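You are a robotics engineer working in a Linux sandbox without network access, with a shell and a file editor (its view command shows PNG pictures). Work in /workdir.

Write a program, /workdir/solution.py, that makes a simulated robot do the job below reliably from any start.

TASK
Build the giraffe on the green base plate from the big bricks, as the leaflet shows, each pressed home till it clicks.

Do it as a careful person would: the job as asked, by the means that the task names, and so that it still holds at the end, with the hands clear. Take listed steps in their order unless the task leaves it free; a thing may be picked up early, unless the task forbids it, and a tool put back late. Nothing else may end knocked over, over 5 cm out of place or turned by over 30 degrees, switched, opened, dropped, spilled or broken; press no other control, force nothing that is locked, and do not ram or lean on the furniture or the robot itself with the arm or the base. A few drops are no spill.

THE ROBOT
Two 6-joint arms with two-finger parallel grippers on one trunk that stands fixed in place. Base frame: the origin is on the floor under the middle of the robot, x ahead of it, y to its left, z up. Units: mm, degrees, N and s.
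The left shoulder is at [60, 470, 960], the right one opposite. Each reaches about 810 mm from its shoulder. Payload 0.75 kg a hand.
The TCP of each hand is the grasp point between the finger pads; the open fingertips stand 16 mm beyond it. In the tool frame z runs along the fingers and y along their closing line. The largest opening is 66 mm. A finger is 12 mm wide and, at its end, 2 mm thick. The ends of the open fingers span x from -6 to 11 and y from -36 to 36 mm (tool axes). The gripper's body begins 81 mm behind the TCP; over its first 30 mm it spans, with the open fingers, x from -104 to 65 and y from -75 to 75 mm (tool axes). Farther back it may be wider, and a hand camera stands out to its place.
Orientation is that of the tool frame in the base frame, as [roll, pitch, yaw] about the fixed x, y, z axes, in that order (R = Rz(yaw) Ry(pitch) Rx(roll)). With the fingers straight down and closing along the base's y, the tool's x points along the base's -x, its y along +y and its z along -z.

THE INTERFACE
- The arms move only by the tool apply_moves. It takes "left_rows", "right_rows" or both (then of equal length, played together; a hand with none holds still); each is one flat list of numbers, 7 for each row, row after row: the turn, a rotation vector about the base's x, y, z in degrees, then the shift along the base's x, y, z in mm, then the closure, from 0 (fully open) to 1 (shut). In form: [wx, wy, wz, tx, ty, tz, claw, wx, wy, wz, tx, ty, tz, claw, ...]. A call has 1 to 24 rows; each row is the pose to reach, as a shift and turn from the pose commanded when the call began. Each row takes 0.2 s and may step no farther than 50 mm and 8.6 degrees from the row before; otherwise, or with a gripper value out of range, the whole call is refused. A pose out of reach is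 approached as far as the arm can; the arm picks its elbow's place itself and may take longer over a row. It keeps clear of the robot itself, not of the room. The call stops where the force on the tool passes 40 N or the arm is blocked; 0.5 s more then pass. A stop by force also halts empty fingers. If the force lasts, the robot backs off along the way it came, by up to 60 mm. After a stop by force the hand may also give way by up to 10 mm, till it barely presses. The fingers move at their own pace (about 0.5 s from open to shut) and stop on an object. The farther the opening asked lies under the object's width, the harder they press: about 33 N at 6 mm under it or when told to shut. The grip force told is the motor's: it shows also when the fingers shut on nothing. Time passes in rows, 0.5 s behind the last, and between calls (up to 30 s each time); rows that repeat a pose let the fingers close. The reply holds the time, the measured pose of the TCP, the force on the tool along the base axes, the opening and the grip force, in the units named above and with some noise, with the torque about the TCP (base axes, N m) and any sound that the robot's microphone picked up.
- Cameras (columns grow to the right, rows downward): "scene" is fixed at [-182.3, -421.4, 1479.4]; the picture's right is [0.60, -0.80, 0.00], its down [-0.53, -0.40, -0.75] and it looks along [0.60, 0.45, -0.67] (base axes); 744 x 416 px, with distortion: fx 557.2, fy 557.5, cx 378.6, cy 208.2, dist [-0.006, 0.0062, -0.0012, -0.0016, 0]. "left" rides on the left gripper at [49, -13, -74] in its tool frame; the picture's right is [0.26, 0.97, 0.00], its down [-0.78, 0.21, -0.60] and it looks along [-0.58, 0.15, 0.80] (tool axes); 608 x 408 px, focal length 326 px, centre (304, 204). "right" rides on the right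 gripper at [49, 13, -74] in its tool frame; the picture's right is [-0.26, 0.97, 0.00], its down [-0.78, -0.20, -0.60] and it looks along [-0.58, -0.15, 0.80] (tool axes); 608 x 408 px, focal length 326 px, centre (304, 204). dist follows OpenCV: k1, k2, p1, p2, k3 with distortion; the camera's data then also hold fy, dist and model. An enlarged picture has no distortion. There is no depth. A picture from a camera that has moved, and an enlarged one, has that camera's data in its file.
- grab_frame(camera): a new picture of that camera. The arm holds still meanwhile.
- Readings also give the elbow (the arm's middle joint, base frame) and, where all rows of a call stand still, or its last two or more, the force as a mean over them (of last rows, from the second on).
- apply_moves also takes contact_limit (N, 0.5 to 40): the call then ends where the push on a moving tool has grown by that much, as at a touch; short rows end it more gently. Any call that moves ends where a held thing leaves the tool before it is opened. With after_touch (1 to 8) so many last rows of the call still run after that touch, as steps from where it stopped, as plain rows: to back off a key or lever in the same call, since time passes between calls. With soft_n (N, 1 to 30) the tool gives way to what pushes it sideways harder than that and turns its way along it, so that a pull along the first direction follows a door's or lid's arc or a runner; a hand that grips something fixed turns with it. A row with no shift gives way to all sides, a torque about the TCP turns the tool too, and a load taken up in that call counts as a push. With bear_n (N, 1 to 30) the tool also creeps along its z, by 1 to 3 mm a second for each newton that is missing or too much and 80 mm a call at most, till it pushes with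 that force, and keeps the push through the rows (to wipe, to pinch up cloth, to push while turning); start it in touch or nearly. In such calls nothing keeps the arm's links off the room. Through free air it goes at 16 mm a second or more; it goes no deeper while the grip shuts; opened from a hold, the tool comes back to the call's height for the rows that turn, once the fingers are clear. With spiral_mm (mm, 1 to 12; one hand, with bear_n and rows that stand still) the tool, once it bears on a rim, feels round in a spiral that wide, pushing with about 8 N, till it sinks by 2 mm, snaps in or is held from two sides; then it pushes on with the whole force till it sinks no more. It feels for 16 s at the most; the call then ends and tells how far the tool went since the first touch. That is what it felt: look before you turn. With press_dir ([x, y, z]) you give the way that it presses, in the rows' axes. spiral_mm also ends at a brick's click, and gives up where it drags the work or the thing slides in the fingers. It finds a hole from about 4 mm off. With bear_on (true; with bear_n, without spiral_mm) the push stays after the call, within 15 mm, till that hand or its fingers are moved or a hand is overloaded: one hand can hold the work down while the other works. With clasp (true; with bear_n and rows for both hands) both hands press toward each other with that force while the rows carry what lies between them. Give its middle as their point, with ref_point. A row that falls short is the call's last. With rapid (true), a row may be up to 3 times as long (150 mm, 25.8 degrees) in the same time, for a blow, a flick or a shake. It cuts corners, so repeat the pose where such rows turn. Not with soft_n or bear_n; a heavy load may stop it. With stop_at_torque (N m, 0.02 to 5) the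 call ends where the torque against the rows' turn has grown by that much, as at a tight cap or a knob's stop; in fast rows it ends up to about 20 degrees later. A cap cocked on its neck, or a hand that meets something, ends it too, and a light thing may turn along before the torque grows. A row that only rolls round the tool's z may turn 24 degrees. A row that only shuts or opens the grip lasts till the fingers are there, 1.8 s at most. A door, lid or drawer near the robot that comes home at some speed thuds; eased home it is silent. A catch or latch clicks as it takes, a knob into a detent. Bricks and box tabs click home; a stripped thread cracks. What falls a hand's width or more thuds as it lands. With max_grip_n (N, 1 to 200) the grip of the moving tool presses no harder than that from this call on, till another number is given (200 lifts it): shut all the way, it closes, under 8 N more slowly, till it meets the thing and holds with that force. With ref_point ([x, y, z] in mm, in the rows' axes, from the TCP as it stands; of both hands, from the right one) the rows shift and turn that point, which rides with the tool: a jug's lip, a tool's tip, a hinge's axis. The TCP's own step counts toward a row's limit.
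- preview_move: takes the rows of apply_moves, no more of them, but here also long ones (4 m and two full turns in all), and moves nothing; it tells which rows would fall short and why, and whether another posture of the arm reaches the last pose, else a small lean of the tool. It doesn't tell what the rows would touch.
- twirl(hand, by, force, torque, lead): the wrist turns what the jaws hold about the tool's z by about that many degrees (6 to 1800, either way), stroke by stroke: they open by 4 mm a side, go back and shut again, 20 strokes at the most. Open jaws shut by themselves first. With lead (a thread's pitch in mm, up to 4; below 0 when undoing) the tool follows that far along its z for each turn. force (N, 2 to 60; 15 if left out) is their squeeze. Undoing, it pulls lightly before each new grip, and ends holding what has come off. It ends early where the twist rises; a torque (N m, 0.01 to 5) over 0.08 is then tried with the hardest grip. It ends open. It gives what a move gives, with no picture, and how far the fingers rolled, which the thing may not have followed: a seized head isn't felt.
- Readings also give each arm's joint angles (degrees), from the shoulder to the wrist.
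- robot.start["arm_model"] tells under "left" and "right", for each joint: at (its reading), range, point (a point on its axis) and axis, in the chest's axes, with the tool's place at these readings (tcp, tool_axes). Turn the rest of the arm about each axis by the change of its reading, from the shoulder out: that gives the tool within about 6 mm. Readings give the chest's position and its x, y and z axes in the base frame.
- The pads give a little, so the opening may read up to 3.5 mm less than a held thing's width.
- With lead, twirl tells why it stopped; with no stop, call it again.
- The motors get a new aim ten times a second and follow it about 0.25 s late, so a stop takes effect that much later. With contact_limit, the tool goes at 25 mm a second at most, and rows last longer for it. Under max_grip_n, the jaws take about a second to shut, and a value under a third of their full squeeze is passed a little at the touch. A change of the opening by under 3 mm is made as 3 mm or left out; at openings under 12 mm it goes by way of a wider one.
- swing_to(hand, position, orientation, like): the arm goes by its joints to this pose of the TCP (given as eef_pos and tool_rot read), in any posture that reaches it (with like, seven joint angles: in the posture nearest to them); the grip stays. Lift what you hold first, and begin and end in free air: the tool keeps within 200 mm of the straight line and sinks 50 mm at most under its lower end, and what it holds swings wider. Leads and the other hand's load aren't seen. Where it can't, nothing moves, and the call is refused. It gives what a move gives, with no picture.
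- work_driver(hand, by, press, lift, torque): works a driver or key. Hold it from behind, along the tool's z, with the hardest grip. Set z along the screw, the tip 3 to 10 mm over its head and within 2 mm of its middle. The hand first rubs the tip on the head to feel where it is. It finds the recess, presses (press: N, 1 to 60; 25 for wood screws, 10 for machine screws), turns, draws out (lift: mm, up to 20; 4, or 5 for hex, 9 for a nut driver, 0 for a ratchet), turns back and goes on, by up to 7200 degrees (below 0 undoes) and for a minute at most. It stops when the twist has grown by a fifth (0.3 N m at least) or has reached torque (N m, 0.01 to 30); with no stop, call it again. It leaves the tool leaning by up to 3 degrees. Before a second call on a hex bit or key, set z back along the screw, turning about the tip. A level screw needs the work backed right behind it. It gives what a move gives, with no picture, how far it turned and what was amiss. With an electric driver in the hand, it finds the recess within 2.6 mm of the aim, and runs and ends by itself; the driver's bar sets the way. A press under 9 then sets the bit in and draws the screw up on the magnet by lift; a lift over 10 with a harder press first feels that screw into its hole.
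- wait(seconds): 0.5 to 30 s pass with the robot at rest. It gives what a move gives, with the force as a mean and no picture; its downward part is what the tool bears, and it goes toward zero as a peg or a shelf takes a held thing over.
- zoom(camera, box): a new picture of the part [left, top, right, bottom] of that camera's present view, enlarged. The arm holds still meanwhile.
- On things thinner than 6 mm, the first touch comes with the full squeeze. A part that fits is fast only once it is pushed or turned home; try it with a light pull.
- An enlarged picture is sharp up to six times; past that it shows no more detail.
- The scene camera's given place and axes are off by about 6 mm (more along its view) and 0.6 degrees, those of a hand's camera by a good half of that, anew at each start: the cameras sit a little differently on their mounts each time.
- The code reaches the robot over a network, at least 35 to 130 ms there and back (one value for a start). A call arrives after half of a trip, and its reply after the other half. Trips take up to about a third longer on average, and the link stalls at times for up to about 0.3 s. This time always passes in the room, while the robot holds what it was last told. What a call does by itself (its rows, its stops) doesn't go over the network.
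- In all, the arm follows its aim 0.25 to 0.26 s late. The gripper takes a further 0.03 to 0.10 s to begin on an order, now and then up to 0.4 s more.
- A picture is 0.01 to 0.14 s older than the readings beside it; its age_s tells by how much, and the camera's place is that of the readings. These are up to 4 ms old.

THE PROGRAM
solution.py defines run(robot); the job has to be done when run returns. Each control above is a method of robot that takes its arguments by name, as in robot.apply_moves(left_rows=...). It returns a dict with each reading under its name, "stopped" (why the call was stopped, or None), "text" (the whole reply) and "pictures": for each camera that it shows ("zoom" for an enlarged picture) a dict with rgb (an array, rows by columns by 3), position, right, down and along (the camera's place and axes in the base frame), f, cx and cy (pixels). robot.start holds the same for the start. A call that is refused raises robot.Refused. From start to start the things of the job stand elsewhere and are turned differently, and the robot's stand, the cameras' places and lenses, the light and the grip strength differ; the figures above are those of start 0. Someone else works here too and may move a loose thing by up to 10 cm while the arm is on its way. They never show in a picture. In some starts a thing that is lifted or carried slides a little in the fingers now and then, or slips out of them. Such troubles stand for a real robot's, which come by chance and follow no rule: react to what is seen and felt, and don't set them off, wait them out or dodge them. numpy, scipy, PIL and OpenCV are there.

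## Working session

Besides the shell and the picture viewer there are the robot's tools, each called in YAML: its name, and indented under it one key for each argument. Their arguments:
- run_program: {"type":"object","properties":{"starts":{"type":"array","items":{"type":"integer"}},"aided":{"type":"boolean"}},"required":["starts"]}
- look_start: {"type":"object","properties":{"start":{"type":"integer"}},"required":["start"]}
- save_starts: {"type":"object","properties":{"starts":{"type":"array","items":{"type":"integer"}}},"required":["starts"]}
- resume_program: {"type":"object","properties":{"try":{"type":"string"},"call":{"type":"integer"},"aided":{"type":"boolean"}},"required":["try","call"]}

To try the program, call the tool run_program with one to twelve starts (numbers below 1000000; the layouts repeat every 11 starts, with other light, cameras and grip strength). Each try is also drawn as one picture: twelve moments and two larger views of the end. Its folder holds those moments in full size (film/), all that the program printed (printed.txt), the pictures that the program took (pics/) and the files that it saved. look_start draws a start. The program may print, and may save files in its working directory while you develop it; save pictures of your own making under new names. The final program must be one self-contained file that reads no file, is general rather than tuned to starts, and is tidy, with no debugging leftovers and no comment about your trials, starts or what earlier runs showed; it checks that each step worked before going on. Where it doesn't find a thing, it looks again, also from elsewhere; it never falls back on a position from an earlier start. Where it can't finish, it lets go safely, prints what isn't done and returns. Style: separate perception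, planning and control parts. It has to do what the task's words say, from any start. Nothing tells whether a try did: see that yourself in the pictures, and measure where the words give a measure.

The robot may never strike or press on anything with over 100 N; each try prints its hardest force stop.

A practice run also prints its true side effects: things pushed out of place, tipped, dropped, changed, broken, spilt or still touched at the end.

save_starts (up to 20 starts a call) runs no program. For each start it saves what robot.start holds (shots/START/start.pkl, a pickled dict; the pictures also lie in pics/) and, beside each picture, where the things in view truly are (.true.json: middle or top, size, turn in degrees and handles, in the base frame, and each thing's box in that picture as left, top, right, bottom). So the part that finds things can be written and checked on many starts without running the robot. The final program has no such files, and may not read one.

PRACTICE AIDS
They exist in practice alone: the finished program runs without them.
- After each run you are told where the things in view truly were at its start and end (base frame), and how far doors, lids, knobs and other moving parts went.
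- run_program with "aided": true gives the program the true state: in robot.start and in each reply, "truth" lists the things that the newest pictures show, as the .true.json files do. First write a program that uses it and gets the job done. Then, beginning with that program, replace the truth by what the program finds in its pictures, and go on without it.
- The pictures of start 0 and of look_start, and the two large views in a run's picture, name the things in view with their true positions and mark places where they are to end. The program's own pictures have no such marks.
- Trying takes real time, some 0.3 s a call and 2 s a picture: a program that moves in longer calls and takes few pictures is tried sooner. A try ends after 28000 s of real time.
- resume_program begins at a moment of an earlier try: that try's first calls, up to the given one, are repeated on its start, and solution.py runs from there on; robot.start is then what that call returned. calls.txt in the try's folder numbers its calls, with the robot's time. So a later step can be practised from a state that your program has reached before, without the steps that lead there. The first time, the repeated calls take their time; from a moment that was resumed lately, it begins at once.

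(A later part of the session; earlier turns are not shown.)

run_program:
  starts: [2]

```text
start 2: the program ran to its end; ended at 1 s after 10 calls; force stops 0; side effects: none; picture: runs/003_start2/film.png
truly, at the start (base frame, mm): green base plate middle [406.0, 101.0, 735.0], turned 126.0 degrees; brown two-by-two brick middle [453.0, 344.0, 742.0], turned -89.0 degrees; brown two-by-two brick middle [387.0, -23.0, 742.0], turned -51.0 degrees; yellow two-by-two brick middle [556.0, -47.0, 742.0], turned 111.0 degrees; yellow two-by-two brick middle [563.0, 134.0, 742.0], turned -88.0 degrees; yellow two-by-six brick middle [547.0, 280.0, 742.0], turned 118.0 degrees; orange two-by-two sloped brick middle [408.0, -85.0, 742.0], turned -82.0 degrees; orange two-by-two brick middle [366.0, 246.0, 742.0], turned -70.0 degrees; yellow two-by-two brick middle [572.0, -114.0, 742.0], turned 66.0 degrees; orange two-by-two brick middle [424.0, -138.0, 742.0], turned 75.0 degrees; yellow two-by-three brick middle [533.0, 17.0, 742.0], turned 45.0 degrees; brown two-by-two building plate middle [459.0, 242.0, 735.0], turned 119.0 degrees; electric cross screwdriver middle [418.0, 439.0, 889.0], turned 0.0 degrees; way bar (green end pushed in: it drives in; red: o middle [418.0, 434.0, 838.0], slid to 5.0 (shut -5.0, open 5.0); cross screwdriver middle [501.0, 440.0, 831.0], turned 0.0 degrees; electric cross screwdriver shaft middle [418.0, 440.0, 785.0], turned to -0.0 degrees (shut 0.0, open 360.0)
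truly, at the end (base frame, mm): green base plate middle [406.0, 101.0, 735.0], turned 126.0 degrees; brown two-by-two brick middle [453.0, 344.0, 742.0], turned -89.0 degrees; brown two-by-two brick middle [387.0, -23.0, 742.0], turned -51.0 degrees; yellow two-by-two brick middle [556.0, -47.0, 742.0], turned 111.0 degrees; yellow two-by-two brick middle [563.0, 134.0, 742.0], turned -88.0 degrees; yellow two-by-six brick middle [547.0, 280.0, 742.0], turned 118.0 degrees; orange two-by-two sloped brick middle [408.0, -85.0, 742.0], turned -82.0 degrees; orange two-by-two brick middle [366.0, 246.0, 742.0], turned -70.0 degrees; yellow two-by-two brick middle [572.0, -114.0, 742.0], turned 66.0 degrees; orange two-by-two brick middle [424.0, -138.0, 742.0], turned 75.0 degrees; yellow two-by-three brick middle [533.0, 17.0, 742.0], turned 45.0 degrees; brown two-by-two building plate middle [459.0, 242.0, 735.0], turned 119.0 degrees; electric cross screwdriver middle [418.0, 439.0, 889.0], turned 0.0 degrees; way bar (green end pushed in: it drives in; red: o middle [418.0, 434.0, 838.0], slid to 5.0 (shut -5.0, open 5.0); cross screwdriver middle [501.0, 440.0, 831.0], turned 0.0 degrees; electric cross screwdriver shaft middle [418.0, 440.0, 785.0], turned to -0.0 degrees (shut 0.0, open 360.0)
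truly, parts that move: way bar (green end pushed in: it drives in; red: o slides from -5 (shut) to 5 (open) mm: 5 at the start, 5 to 5 on the way, 5 at the end; electric cross screwdriver shaft turns from 0 (shut) to 360 (open) degrees: -0 at the start, -0 to -0 on the way, -0 at the end
.5117, -0.7891]), 'along': array([ 0.4366,  0.6573, -0.6143]), 'f': 828.3, 'cx': 198.2, 'cy': 309.5, 'age_s': 0.048, 'rgb': (417, 744, 3)}
{'position': array([ 154. , -549.3, 1342.8]), 'right': array([ 0.833 , -0.5533,  0.    ]), 'down': array([-0.3399, -0.5117, -0.7891]), 'along': array([ 0.4366,  0.6573, -0.6143]), 'f': 2322.9, 'cx': 115.5, 'cy': 784.1, 'age_s': 0.031, 'rgb': (417, 744, 3)}
{'position': array([ 154. , -549.3, 1342.8]), 'right': array([ 0.833 , -0.5533,  0.    ]), 'down': array([-0.3399, -0.5117, -0.7891]), 'along': array([ 0.4366,  0.6573, -0.6143]), 'f': 2322.9, 'cx': -177.0, 'cy': 700.8, 'age_s': 0.038, 'rgb': (417, 744, 3)}
{'position': array([ 154. , -549.3, 1342.8]), 'right': array([ 0.833 , -0.5533,  0.    ]), 'down': array([-0.3399, -0.5117, -0.7891]), 'along': array([ 0.4366,  0.6573, -0.6143]), 'f': 2321.0, 'cx': -427.3, 'cy': 575.8, 'age_s': 0.022, 'rgb': (417, 744, 3)}
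{'position': array([ 154. , -549.3, 1342.8]), 'right': array([ 0.833 , -0.5533,  0.    ]), 'down': array([-0.3399, -0.5117, -0.7891]), 'along': array([ 0.4366,  0.6573, -0.6143]), 'f': 2324.8, 'cx': 240.7, 'cy': 576.0, 'age_s': 0.052, 'rgb': (417, 744, 3)}
{'position': array([ 154. , -549.3, 1342.8]), 'right': array([ 0.833 , -0.5533,  0.    ]), 'down': array([-0.3399, -0.5117, -0.7891]), 'along': array([ 0.4366,  0.6573, -0.6143]), 'f': 2322.9, 'cx': -9.6, 'cy': 451.0, 'age_s': 0.039, 'rgb': (417, 744, 3)}
{'position': array([ 154. , -549.3, 1342.8]), 'right': array([ 0.833 , -0.5533,  0.    ]), 'down': array([-0.3399, -0.5117, -0.7891]), 'along': array([ 0.4366,  0.6573, -0.6143]), 'f': 2319.1, 'cx': -301.3, 'cy': 325.5, 'age_s': 0.036, 'rgb': (417, 744, 3)}
{'position': array([ 154. , -549.3, 1342.8]), 'right': array([ 0.833 , -0.5533,  0.    ]), 'down': array([-0.3399, -0.5117, -0.7891]), 'along': array([ 0.4366,  0.6573, -0.6143]), 'f': 2324.8, 'cx': 282.5, 'cy': 367.6, 'age_s': 0.032, 'rgb': (417, 744, 3)}
{'position': array([ 154. , -549.3, 1342.8]), 'right': array([ 0.833 , -0.5533,  0.    ]), 'down': array([-0.3399, -0.5117, -0.7891]), 'along': array([ 0.4366,  0.6573, -0.6143]), 'f': 2903.0, 'cx': 51.7, 'cy': 302.9, 'age_s': 0.049, 'rgb': (417, 744, 3)}
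{'position': array([ 154. , -549.3, 1342.8]), 'right': array([ 0.833 , -0.5533,  0.    ]), 'down': array([-0.3399, -0.5117, -0.7891]), 'along': array([ 0.4366,  0.6573, -0.6143]), 'f': 2578.4, 'cx': -214.0, 'cy': 176.5, 'age_s': 0.043, 'rgb': (417, 744, 3)}
4.63 times; it has an f, cx and cy of its own
```

```bash
cd /workdir; ls -R runs/003_start2 | head -50; cat runs/003_start2/calls.txt; python3 -c "
from PIL import Image
import glob
fs=sorted(glob.glob('runs/003_start2/pics/*zoom*.png'))
print(fs)
for n,sel in enumerate([fs[1:5],fs[5:10]]):
    W=Image.new('RGB',(744*2,417*((len(sel)+1)//2)))
    for j,f in enumerate(sel):
        W.paste(Image.open(f),((j%2)*744,(j//2)*417))
    W.save(f'pics/z{n}.png')
"
```

```text
runs/003_start2:
calls.txt
film
film.png
pics
printed.txt
solution.py

runs/003_start2/film:
00_0s.png
01_0s.png
02_0s.png
03_0s.png
04_0s.png
05_0s.png
06_1s.png
07_1s.png
08_1s.png
09_1s.png
10_1s.png
11_1s.png

runs/003_start2/pics:
000_left.json
000_left.png
000_right.json
000_right.png
000_scene.json
000_scene.png
001_zoom.json
001_zoom.png
002_zoom.json
002_zoom.png
003_zoom.json
003_zoom.png
004_zoom.json
004_zoom.png
005_zoom.json
005_zoom.png
006_zoom.json
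006_zoom.png
007_zoom.json
007_zoom.png
008_zoom.json
008_zoom.png
009_zoom.json
009_zoom.png
010_zoom.json
010_zoom.png
1 0.1 s zoom
2 0.2 s zoom
3 0.4 s zoom
4 0.5 s zoom
5 0.7 s zoom
6 0.8 s zoom
7 0.9 s zoom
8 1.0 s zoom
9 1.2 s zoom
10 1.4 s zoom
['runs/003_start2/pics/001_zoom.png', 'runs/003_start2/pics/002_zoom.png', 'runs/003_start2/pics/003_zoom.png', 'runs/003_start2/pics/004_zoom.png', 'runs/003_start2/pics/005_zoom.png', 'runs/003_start2/pics/006_zoom.png', 'runs/003_start2/pics/007_zoom.png', 'runs/003_start2/pics/008_zoom.png', 'runs/003_start2/pics/009_zoom.png', 'runs/003_start2/pics/010_zoom.png']
```

View /workdir/pics/z0.png

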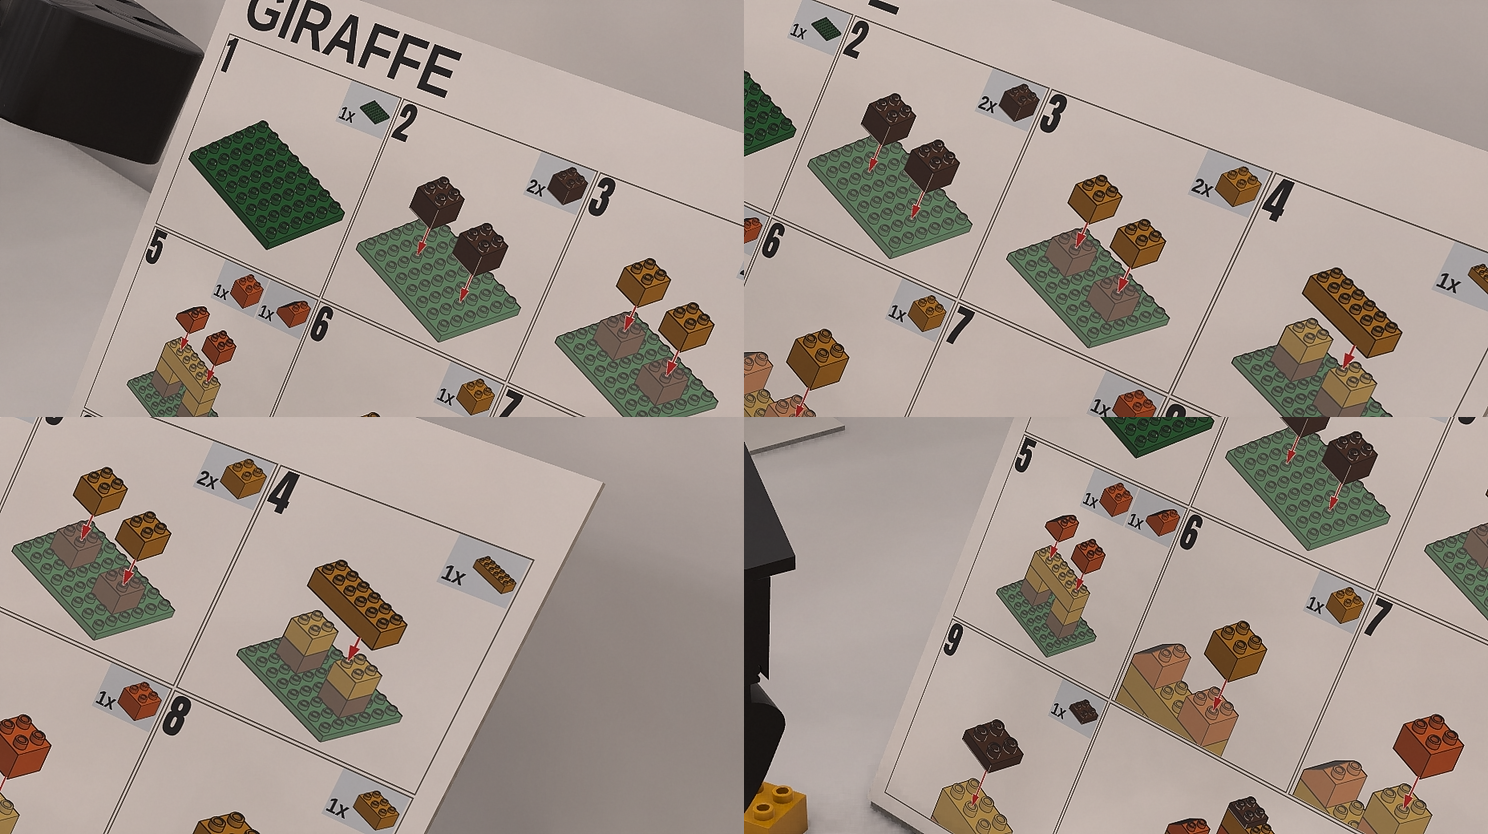

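View /workdir/pics/z1.png

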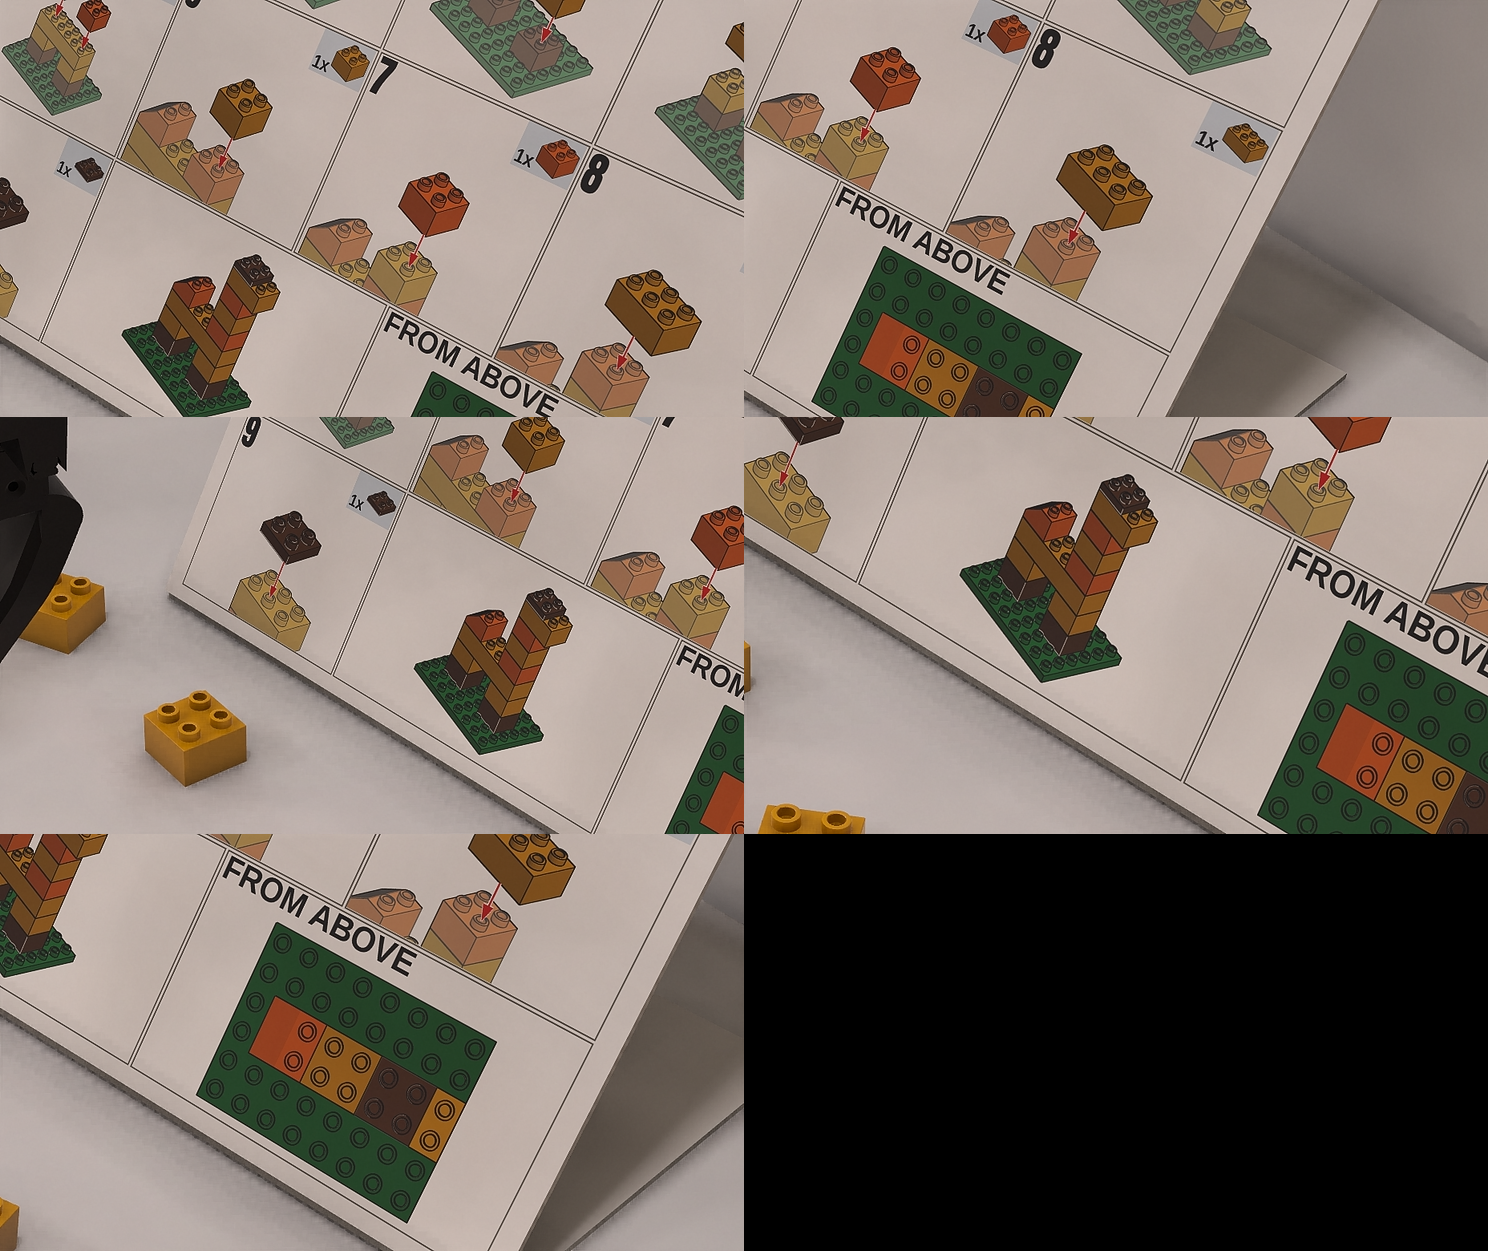

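View /workdir/runs/003_start2/film.png

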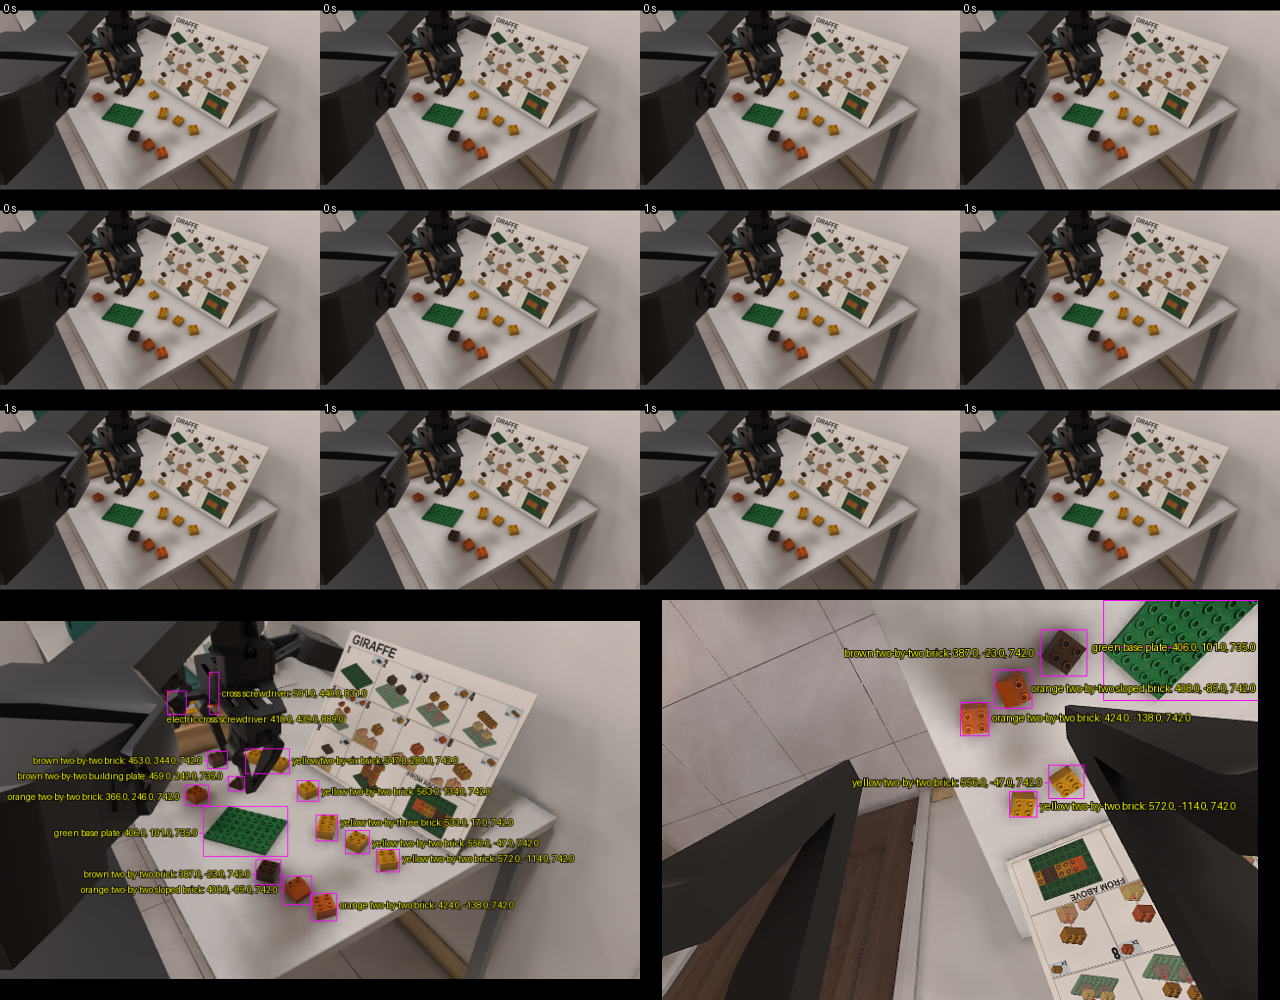

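```bash
cd /workdir; python3 -c "
import pickle
for i in range(20):
    d=pickle.load(open(f'shots/{i}/start.pkl','rb'))
    p=d['pictures']
    print(i,d['left_eef_pos'],d['right_eef_pos'],d['arm_model']['left']['point'][1],d['chest position'],p['scene']['position'],p['scene']['f'],p['scene']['rgb'].shape,p['left']['f'],p['left']['rgb'].shape,p['right']['f'], 'dist' in p['left'], p['scene'].get('model'), p['scene'].get('dist'))
import numpy as np
from scipy.spatial.transform import Rotation as R
for i in range(20):
    d=pickle.load(open(f'shots/{i}/start.pkl','rb'))
    for h in ['left','right']:
        Rt=R.from_euler('xyz',d[h+'_tool_rot'],degrees=True).as_matrix()
        p=d['pictures'][h]
        print(i,h,(Rt.T@(p['position']-d[h+'_eef_pos'])).round(1),(Rt.T@p['along']).round(3),(Rt.T@p['right']).round(3))
"
```

```text
0 [338.3, 101.2, 1015.5] [406.9, -306.2, 975.4] [60.0, 470.0, 0.0] [-0.1, 0.1, 959.9] [-182.3 -421.4 1479.4] 557.2 (416, 744, 3) 326.4 (408, 608, 3) 326.4 False radial [-0.006   0.0062 -0.0012 -0.0016  0.    ]
1 [316.7, 158.1, 1033.8] [329.3, -126.0, 1044.5] [60.0, 470.0, 0.0] [0.1, -0.1, 960.0] [-215.4  449.7 1306. ] 557.2 (416, 744, 3) 326.4 (408, 608, 3) 326.4 False radial [-0.006   0.0062 -0.0012 -0.0016  0.    ]
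2 [323.3, 143.1, 992.3] [326.1, -135.2, 1039.6] [60.0, 470.0, 0.0] [-0.1, -0.1, 959.9] [ 154.  -549.3 1342.8] 557.2 (416, 744, 3) 326.4 (408, 608, 3) 326.4 False radial [-0.006   0.0062 -0.0012 -0.0016  0.    ]
3 [340.7, 93.6, 983.9] [319.1, -151.9, 1054.3] [60.0, 470.0, 0.0] [0.1, -0.1, 959.9] [ 263.8  882.6 1776.2] 557.2 (416, 744, 3) 326.4 (408, 608, 3) 326.4 False radial [-0.006   0.0062 -0.0012 -0.0016  0.    ]
4 [319.0, 154.2, 1067.5] [340.6, -88.3, 990.0] [60.0, 470.0, 0.0] [0.0, -0.0, 960.1] [ 170.8  810.2 1809.2] 557.2 (416, 744, 3) 326.4 (408, 608, 3) 326.4 False radial [-0.006   0.0062 -0.0012 -0.0016  0.    ]
5 [346.4, 64.2, 978.0] [361.5, -307.6, 1020.6] [60.0, 470.0, 0.0] [0.0, 0.0, 960.0] [ -90.9 -454.2 1298.2] 557.2 (416, 744, 3) 326.4 (408, 608, 3) 326.4 False radial [-0.006   0.0062 -0.0012 -0.0016  0.    ]
6 [333.5, 252.6, 1063.0] [277.4, -77.9, 1045.2] [60.0, 470.0, 0.0] [0.0, -0.1, 959.9] [ 321.8 -433.9 1443.1] 523.2 (416, 744, 3) 326.4 (408, 608, 3) 326.4 False radial [-0.006   0.0062 -0.0012 -0.0016  0.    ]
7 [332.7, 120.0, 1045.4] [324.2, -140.5, 1040.9] [60.0, 470.0, 0.0] [-0.0, -0.1, 960.0] [-134.  -347.3 1323.9] 557.2 (416, 744, 3) 326.4 (408, 608, 3) 326.4 False radial [-0.006   0.0062 -0.0012 -0.0016  0.    ]
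8 [369.4, 252.8, 1000.9] [338.7, -96.4, 999.7] [60.0, 470.0, 0.0] [0.2, 0.2, 960.3] [ 269.8  722.3 1452.9] 446.0 (416, 744, 3) 326.4 (408, 608, 3) 326.4 False radial [-0.006   0.0062 -0.0012 -0.0016  0.    ]
9 [337.2, 106.3, 984.2] [338.0, -245.3, 1056.9] [60.0, 470.0, 0.0] [-0.1, -0.1, 960.2] [ 196.7  832.3 1653.7] 557.2 (416, 744, 3) 326.4 (408, 608, 3) 326.4 False radial [-0.006   0.0062 -0.0012 -0.0016  0.    ]
10 [338.4, 100.0, 973.0] [385.2, -243.5, 1054.8] [60.0, 470.0, 0.0] [0.0, -0.2, 960.0] [   37.3 -1225.9  1738.7] 557.2 (416, 744, 3) 326.4 (408, 608, 3) 326.4 False radial [-0.006   0.0062 -0.0012 -0.0016  0.    ]
11 [348.3, 56.0, 1023.1] [343.2, -238.2, 1044.2] [60.0, 470.0, 0.0] [-0.1, -0.2, 959.9] [ 263.4  683.4 1439.5] 542.6 (416, 744, 3) 326.4 (408, 608, 3) 326.4 False radial [-0.006   0.0062 -0.0012 -0.0016  0.    ]
12 [333.5, 117.6, 1048.6] [317.9, -152.9, 1014.4] [60.0, 470.0, 0.0] [0.1, 0.1, 960.0] [ 141.9 -609.2 1345. ] 557.2 (416, 744, 3) 326.4 (408, 608, 3) 326.4 False radial [-0.006   0.0062 -0.0012 -0.0016  0.    ]
13 [278.3, 78.8, 1061.2] [323.8, -141.3, 1056.3] [60.0, 470.0, 0.0] [-0.0, -0.1, 960.0] [-315.9  743.2 2130.7] 557.2 (416, 744, 3) 326.4 (408, 608, 3) 326.4 False radial [-0.006   0.0062 -0.0012 -0.0016  0.    ]
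14 [336.1, 110.0, 1033.8] [307.2, -174.9, 1054.4] [60.0, 470.0, 0.0] [0.0, -0.1, 960.1] [ -84.5 -344.  1505.4] 557.2 (416, 744, 3) 326.4 (408, 608, 3) 326.4 False radial [-0.006   0.0062 -0.0012 -0.0016  0.    ]
15 [321.8, 148.3, 1058.5] [330.2, -124.2, 998.1] [60.0, 470.0, 0.0] [-0.0, -0.0, 960.1] [ 218.8  925.3 1721.8] 557.2 (416, 744, 3) 326.4 (408, 608, 3) 326.4 False radial [-0.006   0.0062 -0.0012 -0.0016  0.    ]
16 [343.4, 78.4, 972.1] [405.2, -315.0, 1052.3] [60.0, 470.0, 0.0] [-0.0, -0.1, 959.8] [ -31.6 -367.6 1445.9] 557.2 (416, 744, 3) 326.4 (408, 608, 3) 326.4 False radial [-0.006   0.0062 -0.0012 -0.0016  0.    ]
17 [422.6, 330.3, 1000.2] [342.0, -82.3, 1024.8] [60.0, 470.0, 0.0] [0.1, 0.2, 960.1] [-169.4 1163.3 1889.2] 557.2 (416, 744, 3) 326.4 (408, 608, 3) 326.4 False radial [-0.006   0.0062 -0.0012 -0.0016  0.    ]
18 [386.4, 156.6, 981.8] [372.8, -186.8, 989.0] [60.0, 470.0, 0.0] [-0.0, 0.1, 960.1] [-108.6 -422.8 1317.9] 557.2 (416, 744, 3) 326.4 (408, 608, 3) 326.4 False radial [-0.006   0.0062 -0.0012 -0.0016  0.    ]
19 [436.2, 263.8, 988.1] [346.7, -55.6, 969.4] [60.0, 470.0, 0.0] [0.1, 0.1, 960.0] [ -11.6  964.3 1592.9] 557.2 (416, 744, 3) 326.4 (408, 608, 3) 326.4 False radial [-0.006   0.0062 -0.0012 -0.0016  0.    ]
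0 left [ 48.2 -12.5 -73.6] [-0.577  0.153  0.803] [0.257 0.966 0.001]
0 right [ 48.3  13.3 -72.7] [-0.578 -0.152  0.802] [-0.255  0.967  0.   ]
1 left [ 49.1 -12.8 -73.7] [-0.577  0.154  0.802] [ 0.256  0.967 -0.001]
1 right [ 49.1  13.1 -72.7] [-0.576 -0.152  0.803] [-0.256  0.967 -0.   ]
2 left [ 48.6 -12.9 -73.4] [-0.577  0.153  0.802] [0.256 0.967 0.   ]
2 right [ 48.3  13.3 -73.2] [-0.578 -0.152  0.802] [-0.256  0.967 -0.001]
3 left [ 48.7 -13.2 -74.1] [-0.577  0.153  0.803] [0.256 0.967 0.   ]
3 right [ 48.5  12.5 -72.8] [-0.578 -0.154  0.802] [-0.256  0.967  0.001]
4 left [ 49.6 -13.  -72.9] [-0.577  0.152  0.803] [0.256 0.967 0.   ]
4 right [ 48.5  13.5 -72.9] [-0.576 -0.153  0.803] [-0.256  0.967  0.   ]
5 left [ 48.7 -12.8 -73.7] [-0.578  0.154  0.802] [0.258 0.966 0.   ]
5 right [ 49.2  13.  -73.1] [-0.578 -0.153  0.801] [-0.254  0.967  0.   ]
6 left [ 48.4 -13.  -73.5] [-0.576  0.153  0.803] [ 0.256  0.967 -0.   ]
6 right [ 48.2  12.3 -73.1] [-0.576 -0.153  0.803] [-0.256  0.967  0.001]
7 left [ 48.  -13.1 -73.4] [-0.577  0.153  0.802] [ 0.256  0.967 -0.   ]
7 right [ 48.4  12.5 -72.7] [-0.577 -0.153  0.802] [-0.255  0.967  0.001]
8 left [ 48.5 -13.  -73.8] [-0.577  0.153  0.803] [0.257 0.966 0.001]
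8 right [ 48.5  12.5 -73.1] [-0.578 -0.153  0.802] [-0.255  0.967  0.   ]
9 left [ 48.2 -12.8 -73.5] [-0.576  0.153  0.803] [ 0.256  0.967 -0.001]
9 right [ 48.   13.3 -72.8] [-0.576 -0.153  0.803] [-0.257  0.966  0.001]
10 left [ 49.  -12.9 -73.7] [-0.577  0.153  0.802] [ 0.255  0.967 -0.001]
10 right [ 48.9  13.  -72.9] [-0.576 -0.153  0.803] [-0.257  0.967  0.   ]
11 left [ 48.6 -13.  -73.8] [-0.576  0.151  0.803] [0.255 0.967 0.001]
11 right [ 49.   12.6 -73. ] [-0.576 -0.153  0.803] [-0.257  0.967  0.   ]
12 left [ 48.4 -12.8 -73.8] [-0.578  0.154  0.802] [ 0.256  0.967 -0.   ]
12 right [ 47.8  13.  -72.4] [-0.578 -0.152  0.802] [-0.256  0.967 -0.001]
13 left [ 48.2 -13.3 -73.8] [-0.577  0.152  0.803] [0.256 0.967 0.001]
13 right [ 48.2  12.6 -72.8] [-0.577 -0.154  0.802] [-0.256  0.967  0.002]
14 left [ 48.4 -13.3 -73.9] [-0.577  0.152  0.803] [0.257 0.966 0.002]
14 right [ 48.5  12.  -72.8] [-0.577 -0.153  0.802] [-0.255  0.967  0.002]
15 left [ 49.  -13.1 -73.7] [-0.577  0.153  0.802] [0.257 0.967 0.001]
15 right [ 49.2  13.2 -73. ] [-0.577 -0.153  0.803] [-0.256  0.967  0.   ]
16 left [ 48.2 -13.1 -73.6] [-0.577  0.151  0.803] [0.255 0.967 0.001]
16 right [ 48.   12.4 -72.7] [-0.577 -0.154  0.802] [-0.257  0.966  0.001]
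17 left [ 48.1 -12.8 -73.6] [-0.577  0.153  0.802] [ 0.255  0.967 -0.001]
17 right [ 48.   12.4 -72.6] [-0.577 -0.152  0.803] [-0.256  0.967 -0.001]
18 left [ 48.6 -12.4 -73.8] [-0.576  0.153  0.803] [0.258 0.966 0.   ]
18 right [ 48.5  13.3 -73. ] [-0.577 -0.151  0.803] [-0.255  0.967 -0.001]
19 left [ 48.5 -13.  -73.8] [-0.577  0.153  0.802] [ 0.256  0.967 -0.   ]
19 right [ 48.6  12.4 -73. ] [-0.578 -0.154  0.802] [-0.257  0.966  0.   ]
```

```bash
cd /workdir; cat > solution.py <<'EOF'
import numpy as np, time, pickle, os
from scipy.spatial.transform import Rotation as Rot
def pose(r,h):
    return np.array(r[h+'_eef_pos']), Rot.from_euler('xyz',r[h+'_tool_rot'],degrees=True)
def down(yaw): return Rot.from_euler('xyz',[180,0,180+yaw],degrees=True)
class B:
    def __init__(s,robot):
        s.robot=robot; s.r=robot.start; s.claw={'left':0,'right':0}
    def rel(s,h,d,w=(0,0,0),step=30,hold=0,**kw):
        d=np.array(d,float); w=np.array(w,float)
        n=int(max(1,np.ceil(np.linalg.norm(d)/step),np.ceil(np.linalg.norm(w)/8)))
        rows=[]
        for i in list(range(1,n+1))+[n]*hold:
            rows+=list(w*i/n)+list(d*i/n)+[s.claw[h]]
        t=time.time()
        p0,R0=pose(s.r,h)
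        s.r=s.robot.apply_moves(**{h+'_rows':[float(x) for x in rows]},**kw)
        p,R=pose(s.r,h)
        print(h,'cmd',d.round(1),w.round(1),'got',(p-p0).round(1),(R*R0.inv()).as_rotvec(degrees=True).round(1),'at',p,'F',s.r[h+'_ft_force'],'t',s.r['t'],'real %.2f'%(time.time()-t),list(s.r.get('pictures',{}).keys()),s.r['stopped'])
        return s.r
    def to(s,h,p,R,n=2,**kw):
        for i in range(n):
            p0,R0=pose(s.r,h)
            s.rel(h,np.array(p)-p0,(R*R0.inv()).as_rotvec(degrees=True),**kw)
def run(robot):
    print(os.getcwd(), [a for a in dir(robot) if not a.startswith('_')])
    b=B(robot)
    T=robot.start['truth']
    print(T)
    b.rel('right',[0,-200,0])
    print(b.r['text']); print(b.r.keys())
    b.to('left',[406,101,900],down(0),n=3)
    t=time.time(); r=robot.grab_frame(camera='left'); print(time.time()-t, r.keys(), r['text'])
    t=time.time(); r=robot.zoom(camera='left',box=[152,0,456,204]); print(time.time()-t)
    b.to('left',[406,101,800],down(0),n=3)
    r=robot.grab_frame(camera='left')
    r=robot.zoom(camera='left',box=[152,0,456,204])
    for d in ([1,0,0],[1,0,0],[1,0,0],[-1,0,0],[-1,0,0],[-1,0,0],[-1,0,0],[-1,0,0],[0,2,0],[0,2,0],[0,2,0],[0,-2,0],[0,-2,0],[0,-2,0],[0,0,2],[0,0,2],[0,0,2],[0,0,-2],[0,0,-2],[0,0,-2],[0,0,-2]):
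        b.rel('left',d)
    for w in ([1,0,0],[1,0,0],[-1,0,0],[-1,0,0],[0,1,0],[0,1,0],[0,-1,0],[0,-1,0],[0,0,1],[0,0,1],[0,0,-1],[0,0,-1]):
        b.rel('left',[0,0,0],w)
    for yaw in (45,90,135,-45,-90):
        b.to('left',[406,101,800],down(yaw),n=2)
        print(b.r['left_joint angles'])
        r=robot.grab_frame(camera='left')
    b.claw['left']=0.5
    b.rel('left',[0,0,0]); print(b.r['text']); robot.grab_frame(camera='left'); robot.grab_frame(camera='scene')
    b.claw['left']=1
    b.rel('left',[0,0,0]); print(b.r['text']); robot.grab_frame(camera='left')
EOF
```

```text
(no output)
```

run_program:
  starts: [2]
  aided: true

```text
start 2: the program ran to its end; ended at 57 s after 64 calls; force stops 0; side effects: none; picture: runs/004_start2/film.png
truly, at the start (base frame, mm): green base plate middle [406.0, 101.0, 735.0], turned 126.0 degrees; brown two-by-two brick middle [453.0, 344.0, 742.0], turned -89.0 degrees; brown two-by-two brick middle [387.0, -23.0, 742.0], turned -51.0 degrees; yellow two-by-two brick middle [556.0, -47.0, 742.0], turned 111.0 degrees; yellow two-by-two brick middle [563.0, 134.0, 742.0], turned -88.0 degrees; yellow two-by-six brick middle [547.0, 280.0, 742.0], turned 118.0 degrees; orange two-by-two sloped brick middle [408.0, -85.0, 742.0], turned -82.0 degrees; orange two-by-two brick middle [366.0, 246.0, 742.0], turned -70.0 degrees; yellow two-by-two brick middle [572.0, -114.0, 742.0], turned 66.0 degrees; orange two-by-two brick middle [424.0, -138.0, 742.0], turned 75.0 degrees; yellow two-by-three brick middle [533.0, 17.0, 742.0], turned 45.0 degrees; brown two-by-two building plate middle [459.0, 242.0, 735.0], turned 119.0 degrees; electric cross screwdriver middle [418.0, 439.0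, 889.0], turned 0.0 degrees; way bar (green end pushed in: it drives in; red: o middle [418.0, 434.0, 838.0], slid to 5.0 (shut -5.0, open 5.0); cross screwdriver middle [501.0, 440.0, 831.0], turned 0.0 degrees; electric cross screwdriver shaft middle [418.0, 440.0, 785.0], turned to -0.0 degrees (shut 0.0, open 360.0)
truly, at the end (base frame, mm): green base plate middle [406.0, 101.0, 735.0], turned 126.0 degrees; brown two-by-two brick middle [387.0, -23.0, 742.0], turned -51.0 degrees; yellow two-by-two brick middle [556.0, -47.0, 742.0], turned 111.0 degrees; yellow two-by-six brick middle [547.0, 280.0, 742.0], turned 118.0 degrees; orange two-by-two sloped brick middle [408.0, -85.0, 742.0], turned -82.0 degrees; orange two-by-two brick middle [424.0, -138.0, 742.0], turned 75.0 degrees; yellow two-by-three brick middle [533.0, 17.0, 742.0], turned 45.0 degrees; leaflet middle [745.0, 54.0, 863.0], turned -80.0 degrees
truly, parts that move: way bar (green end pushed in: it drives in; red: o slides from -5 (shut) to 5 (open) mm: 5 at the start, 5 to 5 on the way, 5 at the end; electric cross screwdriver shaft turns from 0 (shut) to 360 (open) degrees: -0 at the start, -0 to -0 on the way, -0 at the end
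at [409.3 103.8 807.3] F [-2.9, 2.9, 1.3] t 50.5 real 2.63 [] None
left cmd [-3.3 -2.8 -7.3] [-2.2 -2.3 -1.1] got [ -2.8  -3.4 -14. ] [-1.8 -1.6 -1.2] at [406.5 100.4 793.3] F [3.6, -4.2, -1.8] t 51.3 real 0.73 [] None
[46.8, 42.9, 0.0, 76.4, 0.1, 61.6, 1.6]
left cmd [-0.5  0.6  6.7] [ -0.7  -0.4 -44.9] got [-4.3 -1.5  3.5] [ -1.9   1.  -45.5] at [402.2  98.9 796.8] F [4.3, -4.7, -1.5] t 53.3 real 1.01 [] None
left cmd [3.8 2.1 3.2] [ 0.5 -1.7  0.6] got [4.8 2.  3.8] [ 0.2 -1.7  0. ] at [407.  100.9 800.6] F [4.5, -5.5, -2.6] t 54.1 real 0.48 [] None
[46.7, 41.4, 0.0, 77.5, 0.2, 60.8, -44.1]
left cmd [0. 0. 0.] [0. 0. 0.] got [ 0.7  1.7 -0.1] [ 0.4 -0.3  0.2] at [407.7 102.6 800.5] F [2.3, -2.5, -1.4] t 55.3 real 0.59 [] None
t: 55.3
left_eef_pos: [407.7, 102.6, 800.5]
left_tool_rot: [179.7, -0.1, 89.6]
left_ft_force: [2.3, -2.5, -1.4]
left_mean force: [3.04, -2.8, -1.82]
left_torque: [-0.07, -0.02, -0.03]
left_finger_gap: 33.0
left_grasp_force: 0.1
left_joint angles: [46.7, 41.4, 0.0, 77.6, -0.3, 61.0, -43.6]
left_elbow: [227.0, 293.0, 1145.9]
right_eef_pos: [323.3, -336.1, 1042.1]
right_tool_rot: [-179.7, -0.9, -179.7]
right_ft_force: [0.0, 0.6, -0.1]
right_mean force: [0.46, 0.38, -0.28]
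right_torque: [-0.03, 0.02, -0.01]
right_finger_gap: 66.0
right_grasp_force: 0.0
right_joint angles: [26.9, -11.3, 0.0, 105.9, 0.1, 86.4, 26.5]
right_elbow: [60.1, -469.8, 1265.9]
left joints allow a turn about the tool's z of: [130.0, -210.0]
chest position: [-0.1, -0.1, 959.9]
chest axes: [[1.0, 0.0, 0.0], [0.0, 1.0, 0.0], [0.0, 0.0, 1.0]]
left cmd [0. 0. 0.] [0. 0. 0.] got [0.  0.1 0.2] [0.  0.1 0.1] at [407.7 102.7 800.7] F [2.5, -2.8, -2.3] t 56.6 real 0.55 [] None
t: 56.6
left_eef_pos: [407.7, 102.7, 800.7]
left_tool_rot: [179.8, -0.1, 89.7]
left_ft_force: [2.5, -2.8, -2.3]
left_mean force: [1.98, -2.07, -2.1]
left_torque: [-0.03, -0.05, -0.03]
left_finger_gap: 0.0
left_grasp_force: 25.0
left_joint angles: [46.7, 41.4, 0.0, 77.6, -0.3, 61.0, -43.5]
left_elbow: [227.0, 293.0, 1145.9]
right_eef_pos: [323.3, -336.1, 1042.2]
right_tool_rot: [-179.7, -0.9, -179.7]
right_ft_force: [0.7, 0.3, 0.8]
right_mean force: [0.48, 0.46, 0.11]
right_torque: [0.0, -0.03, -0.03]
right_finger_gap: 66.0
right_grasp_force: 0.1
right_joint angles: [26.9, -11.3, 0.0, 105.9, 0.1, 86.4, 26.5]
right_elbow: [60.1, -469.8, 1265.9]
left joints allow a turn about the tool's z of: [130.0, -210.0]
chest position: [-0.1, -0.1, 959.9]
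chest axes: [[1.0, 0.0, 0.0], [0.0, 1.0, 0.0], [0.0, 0.0, 1.0]]
```

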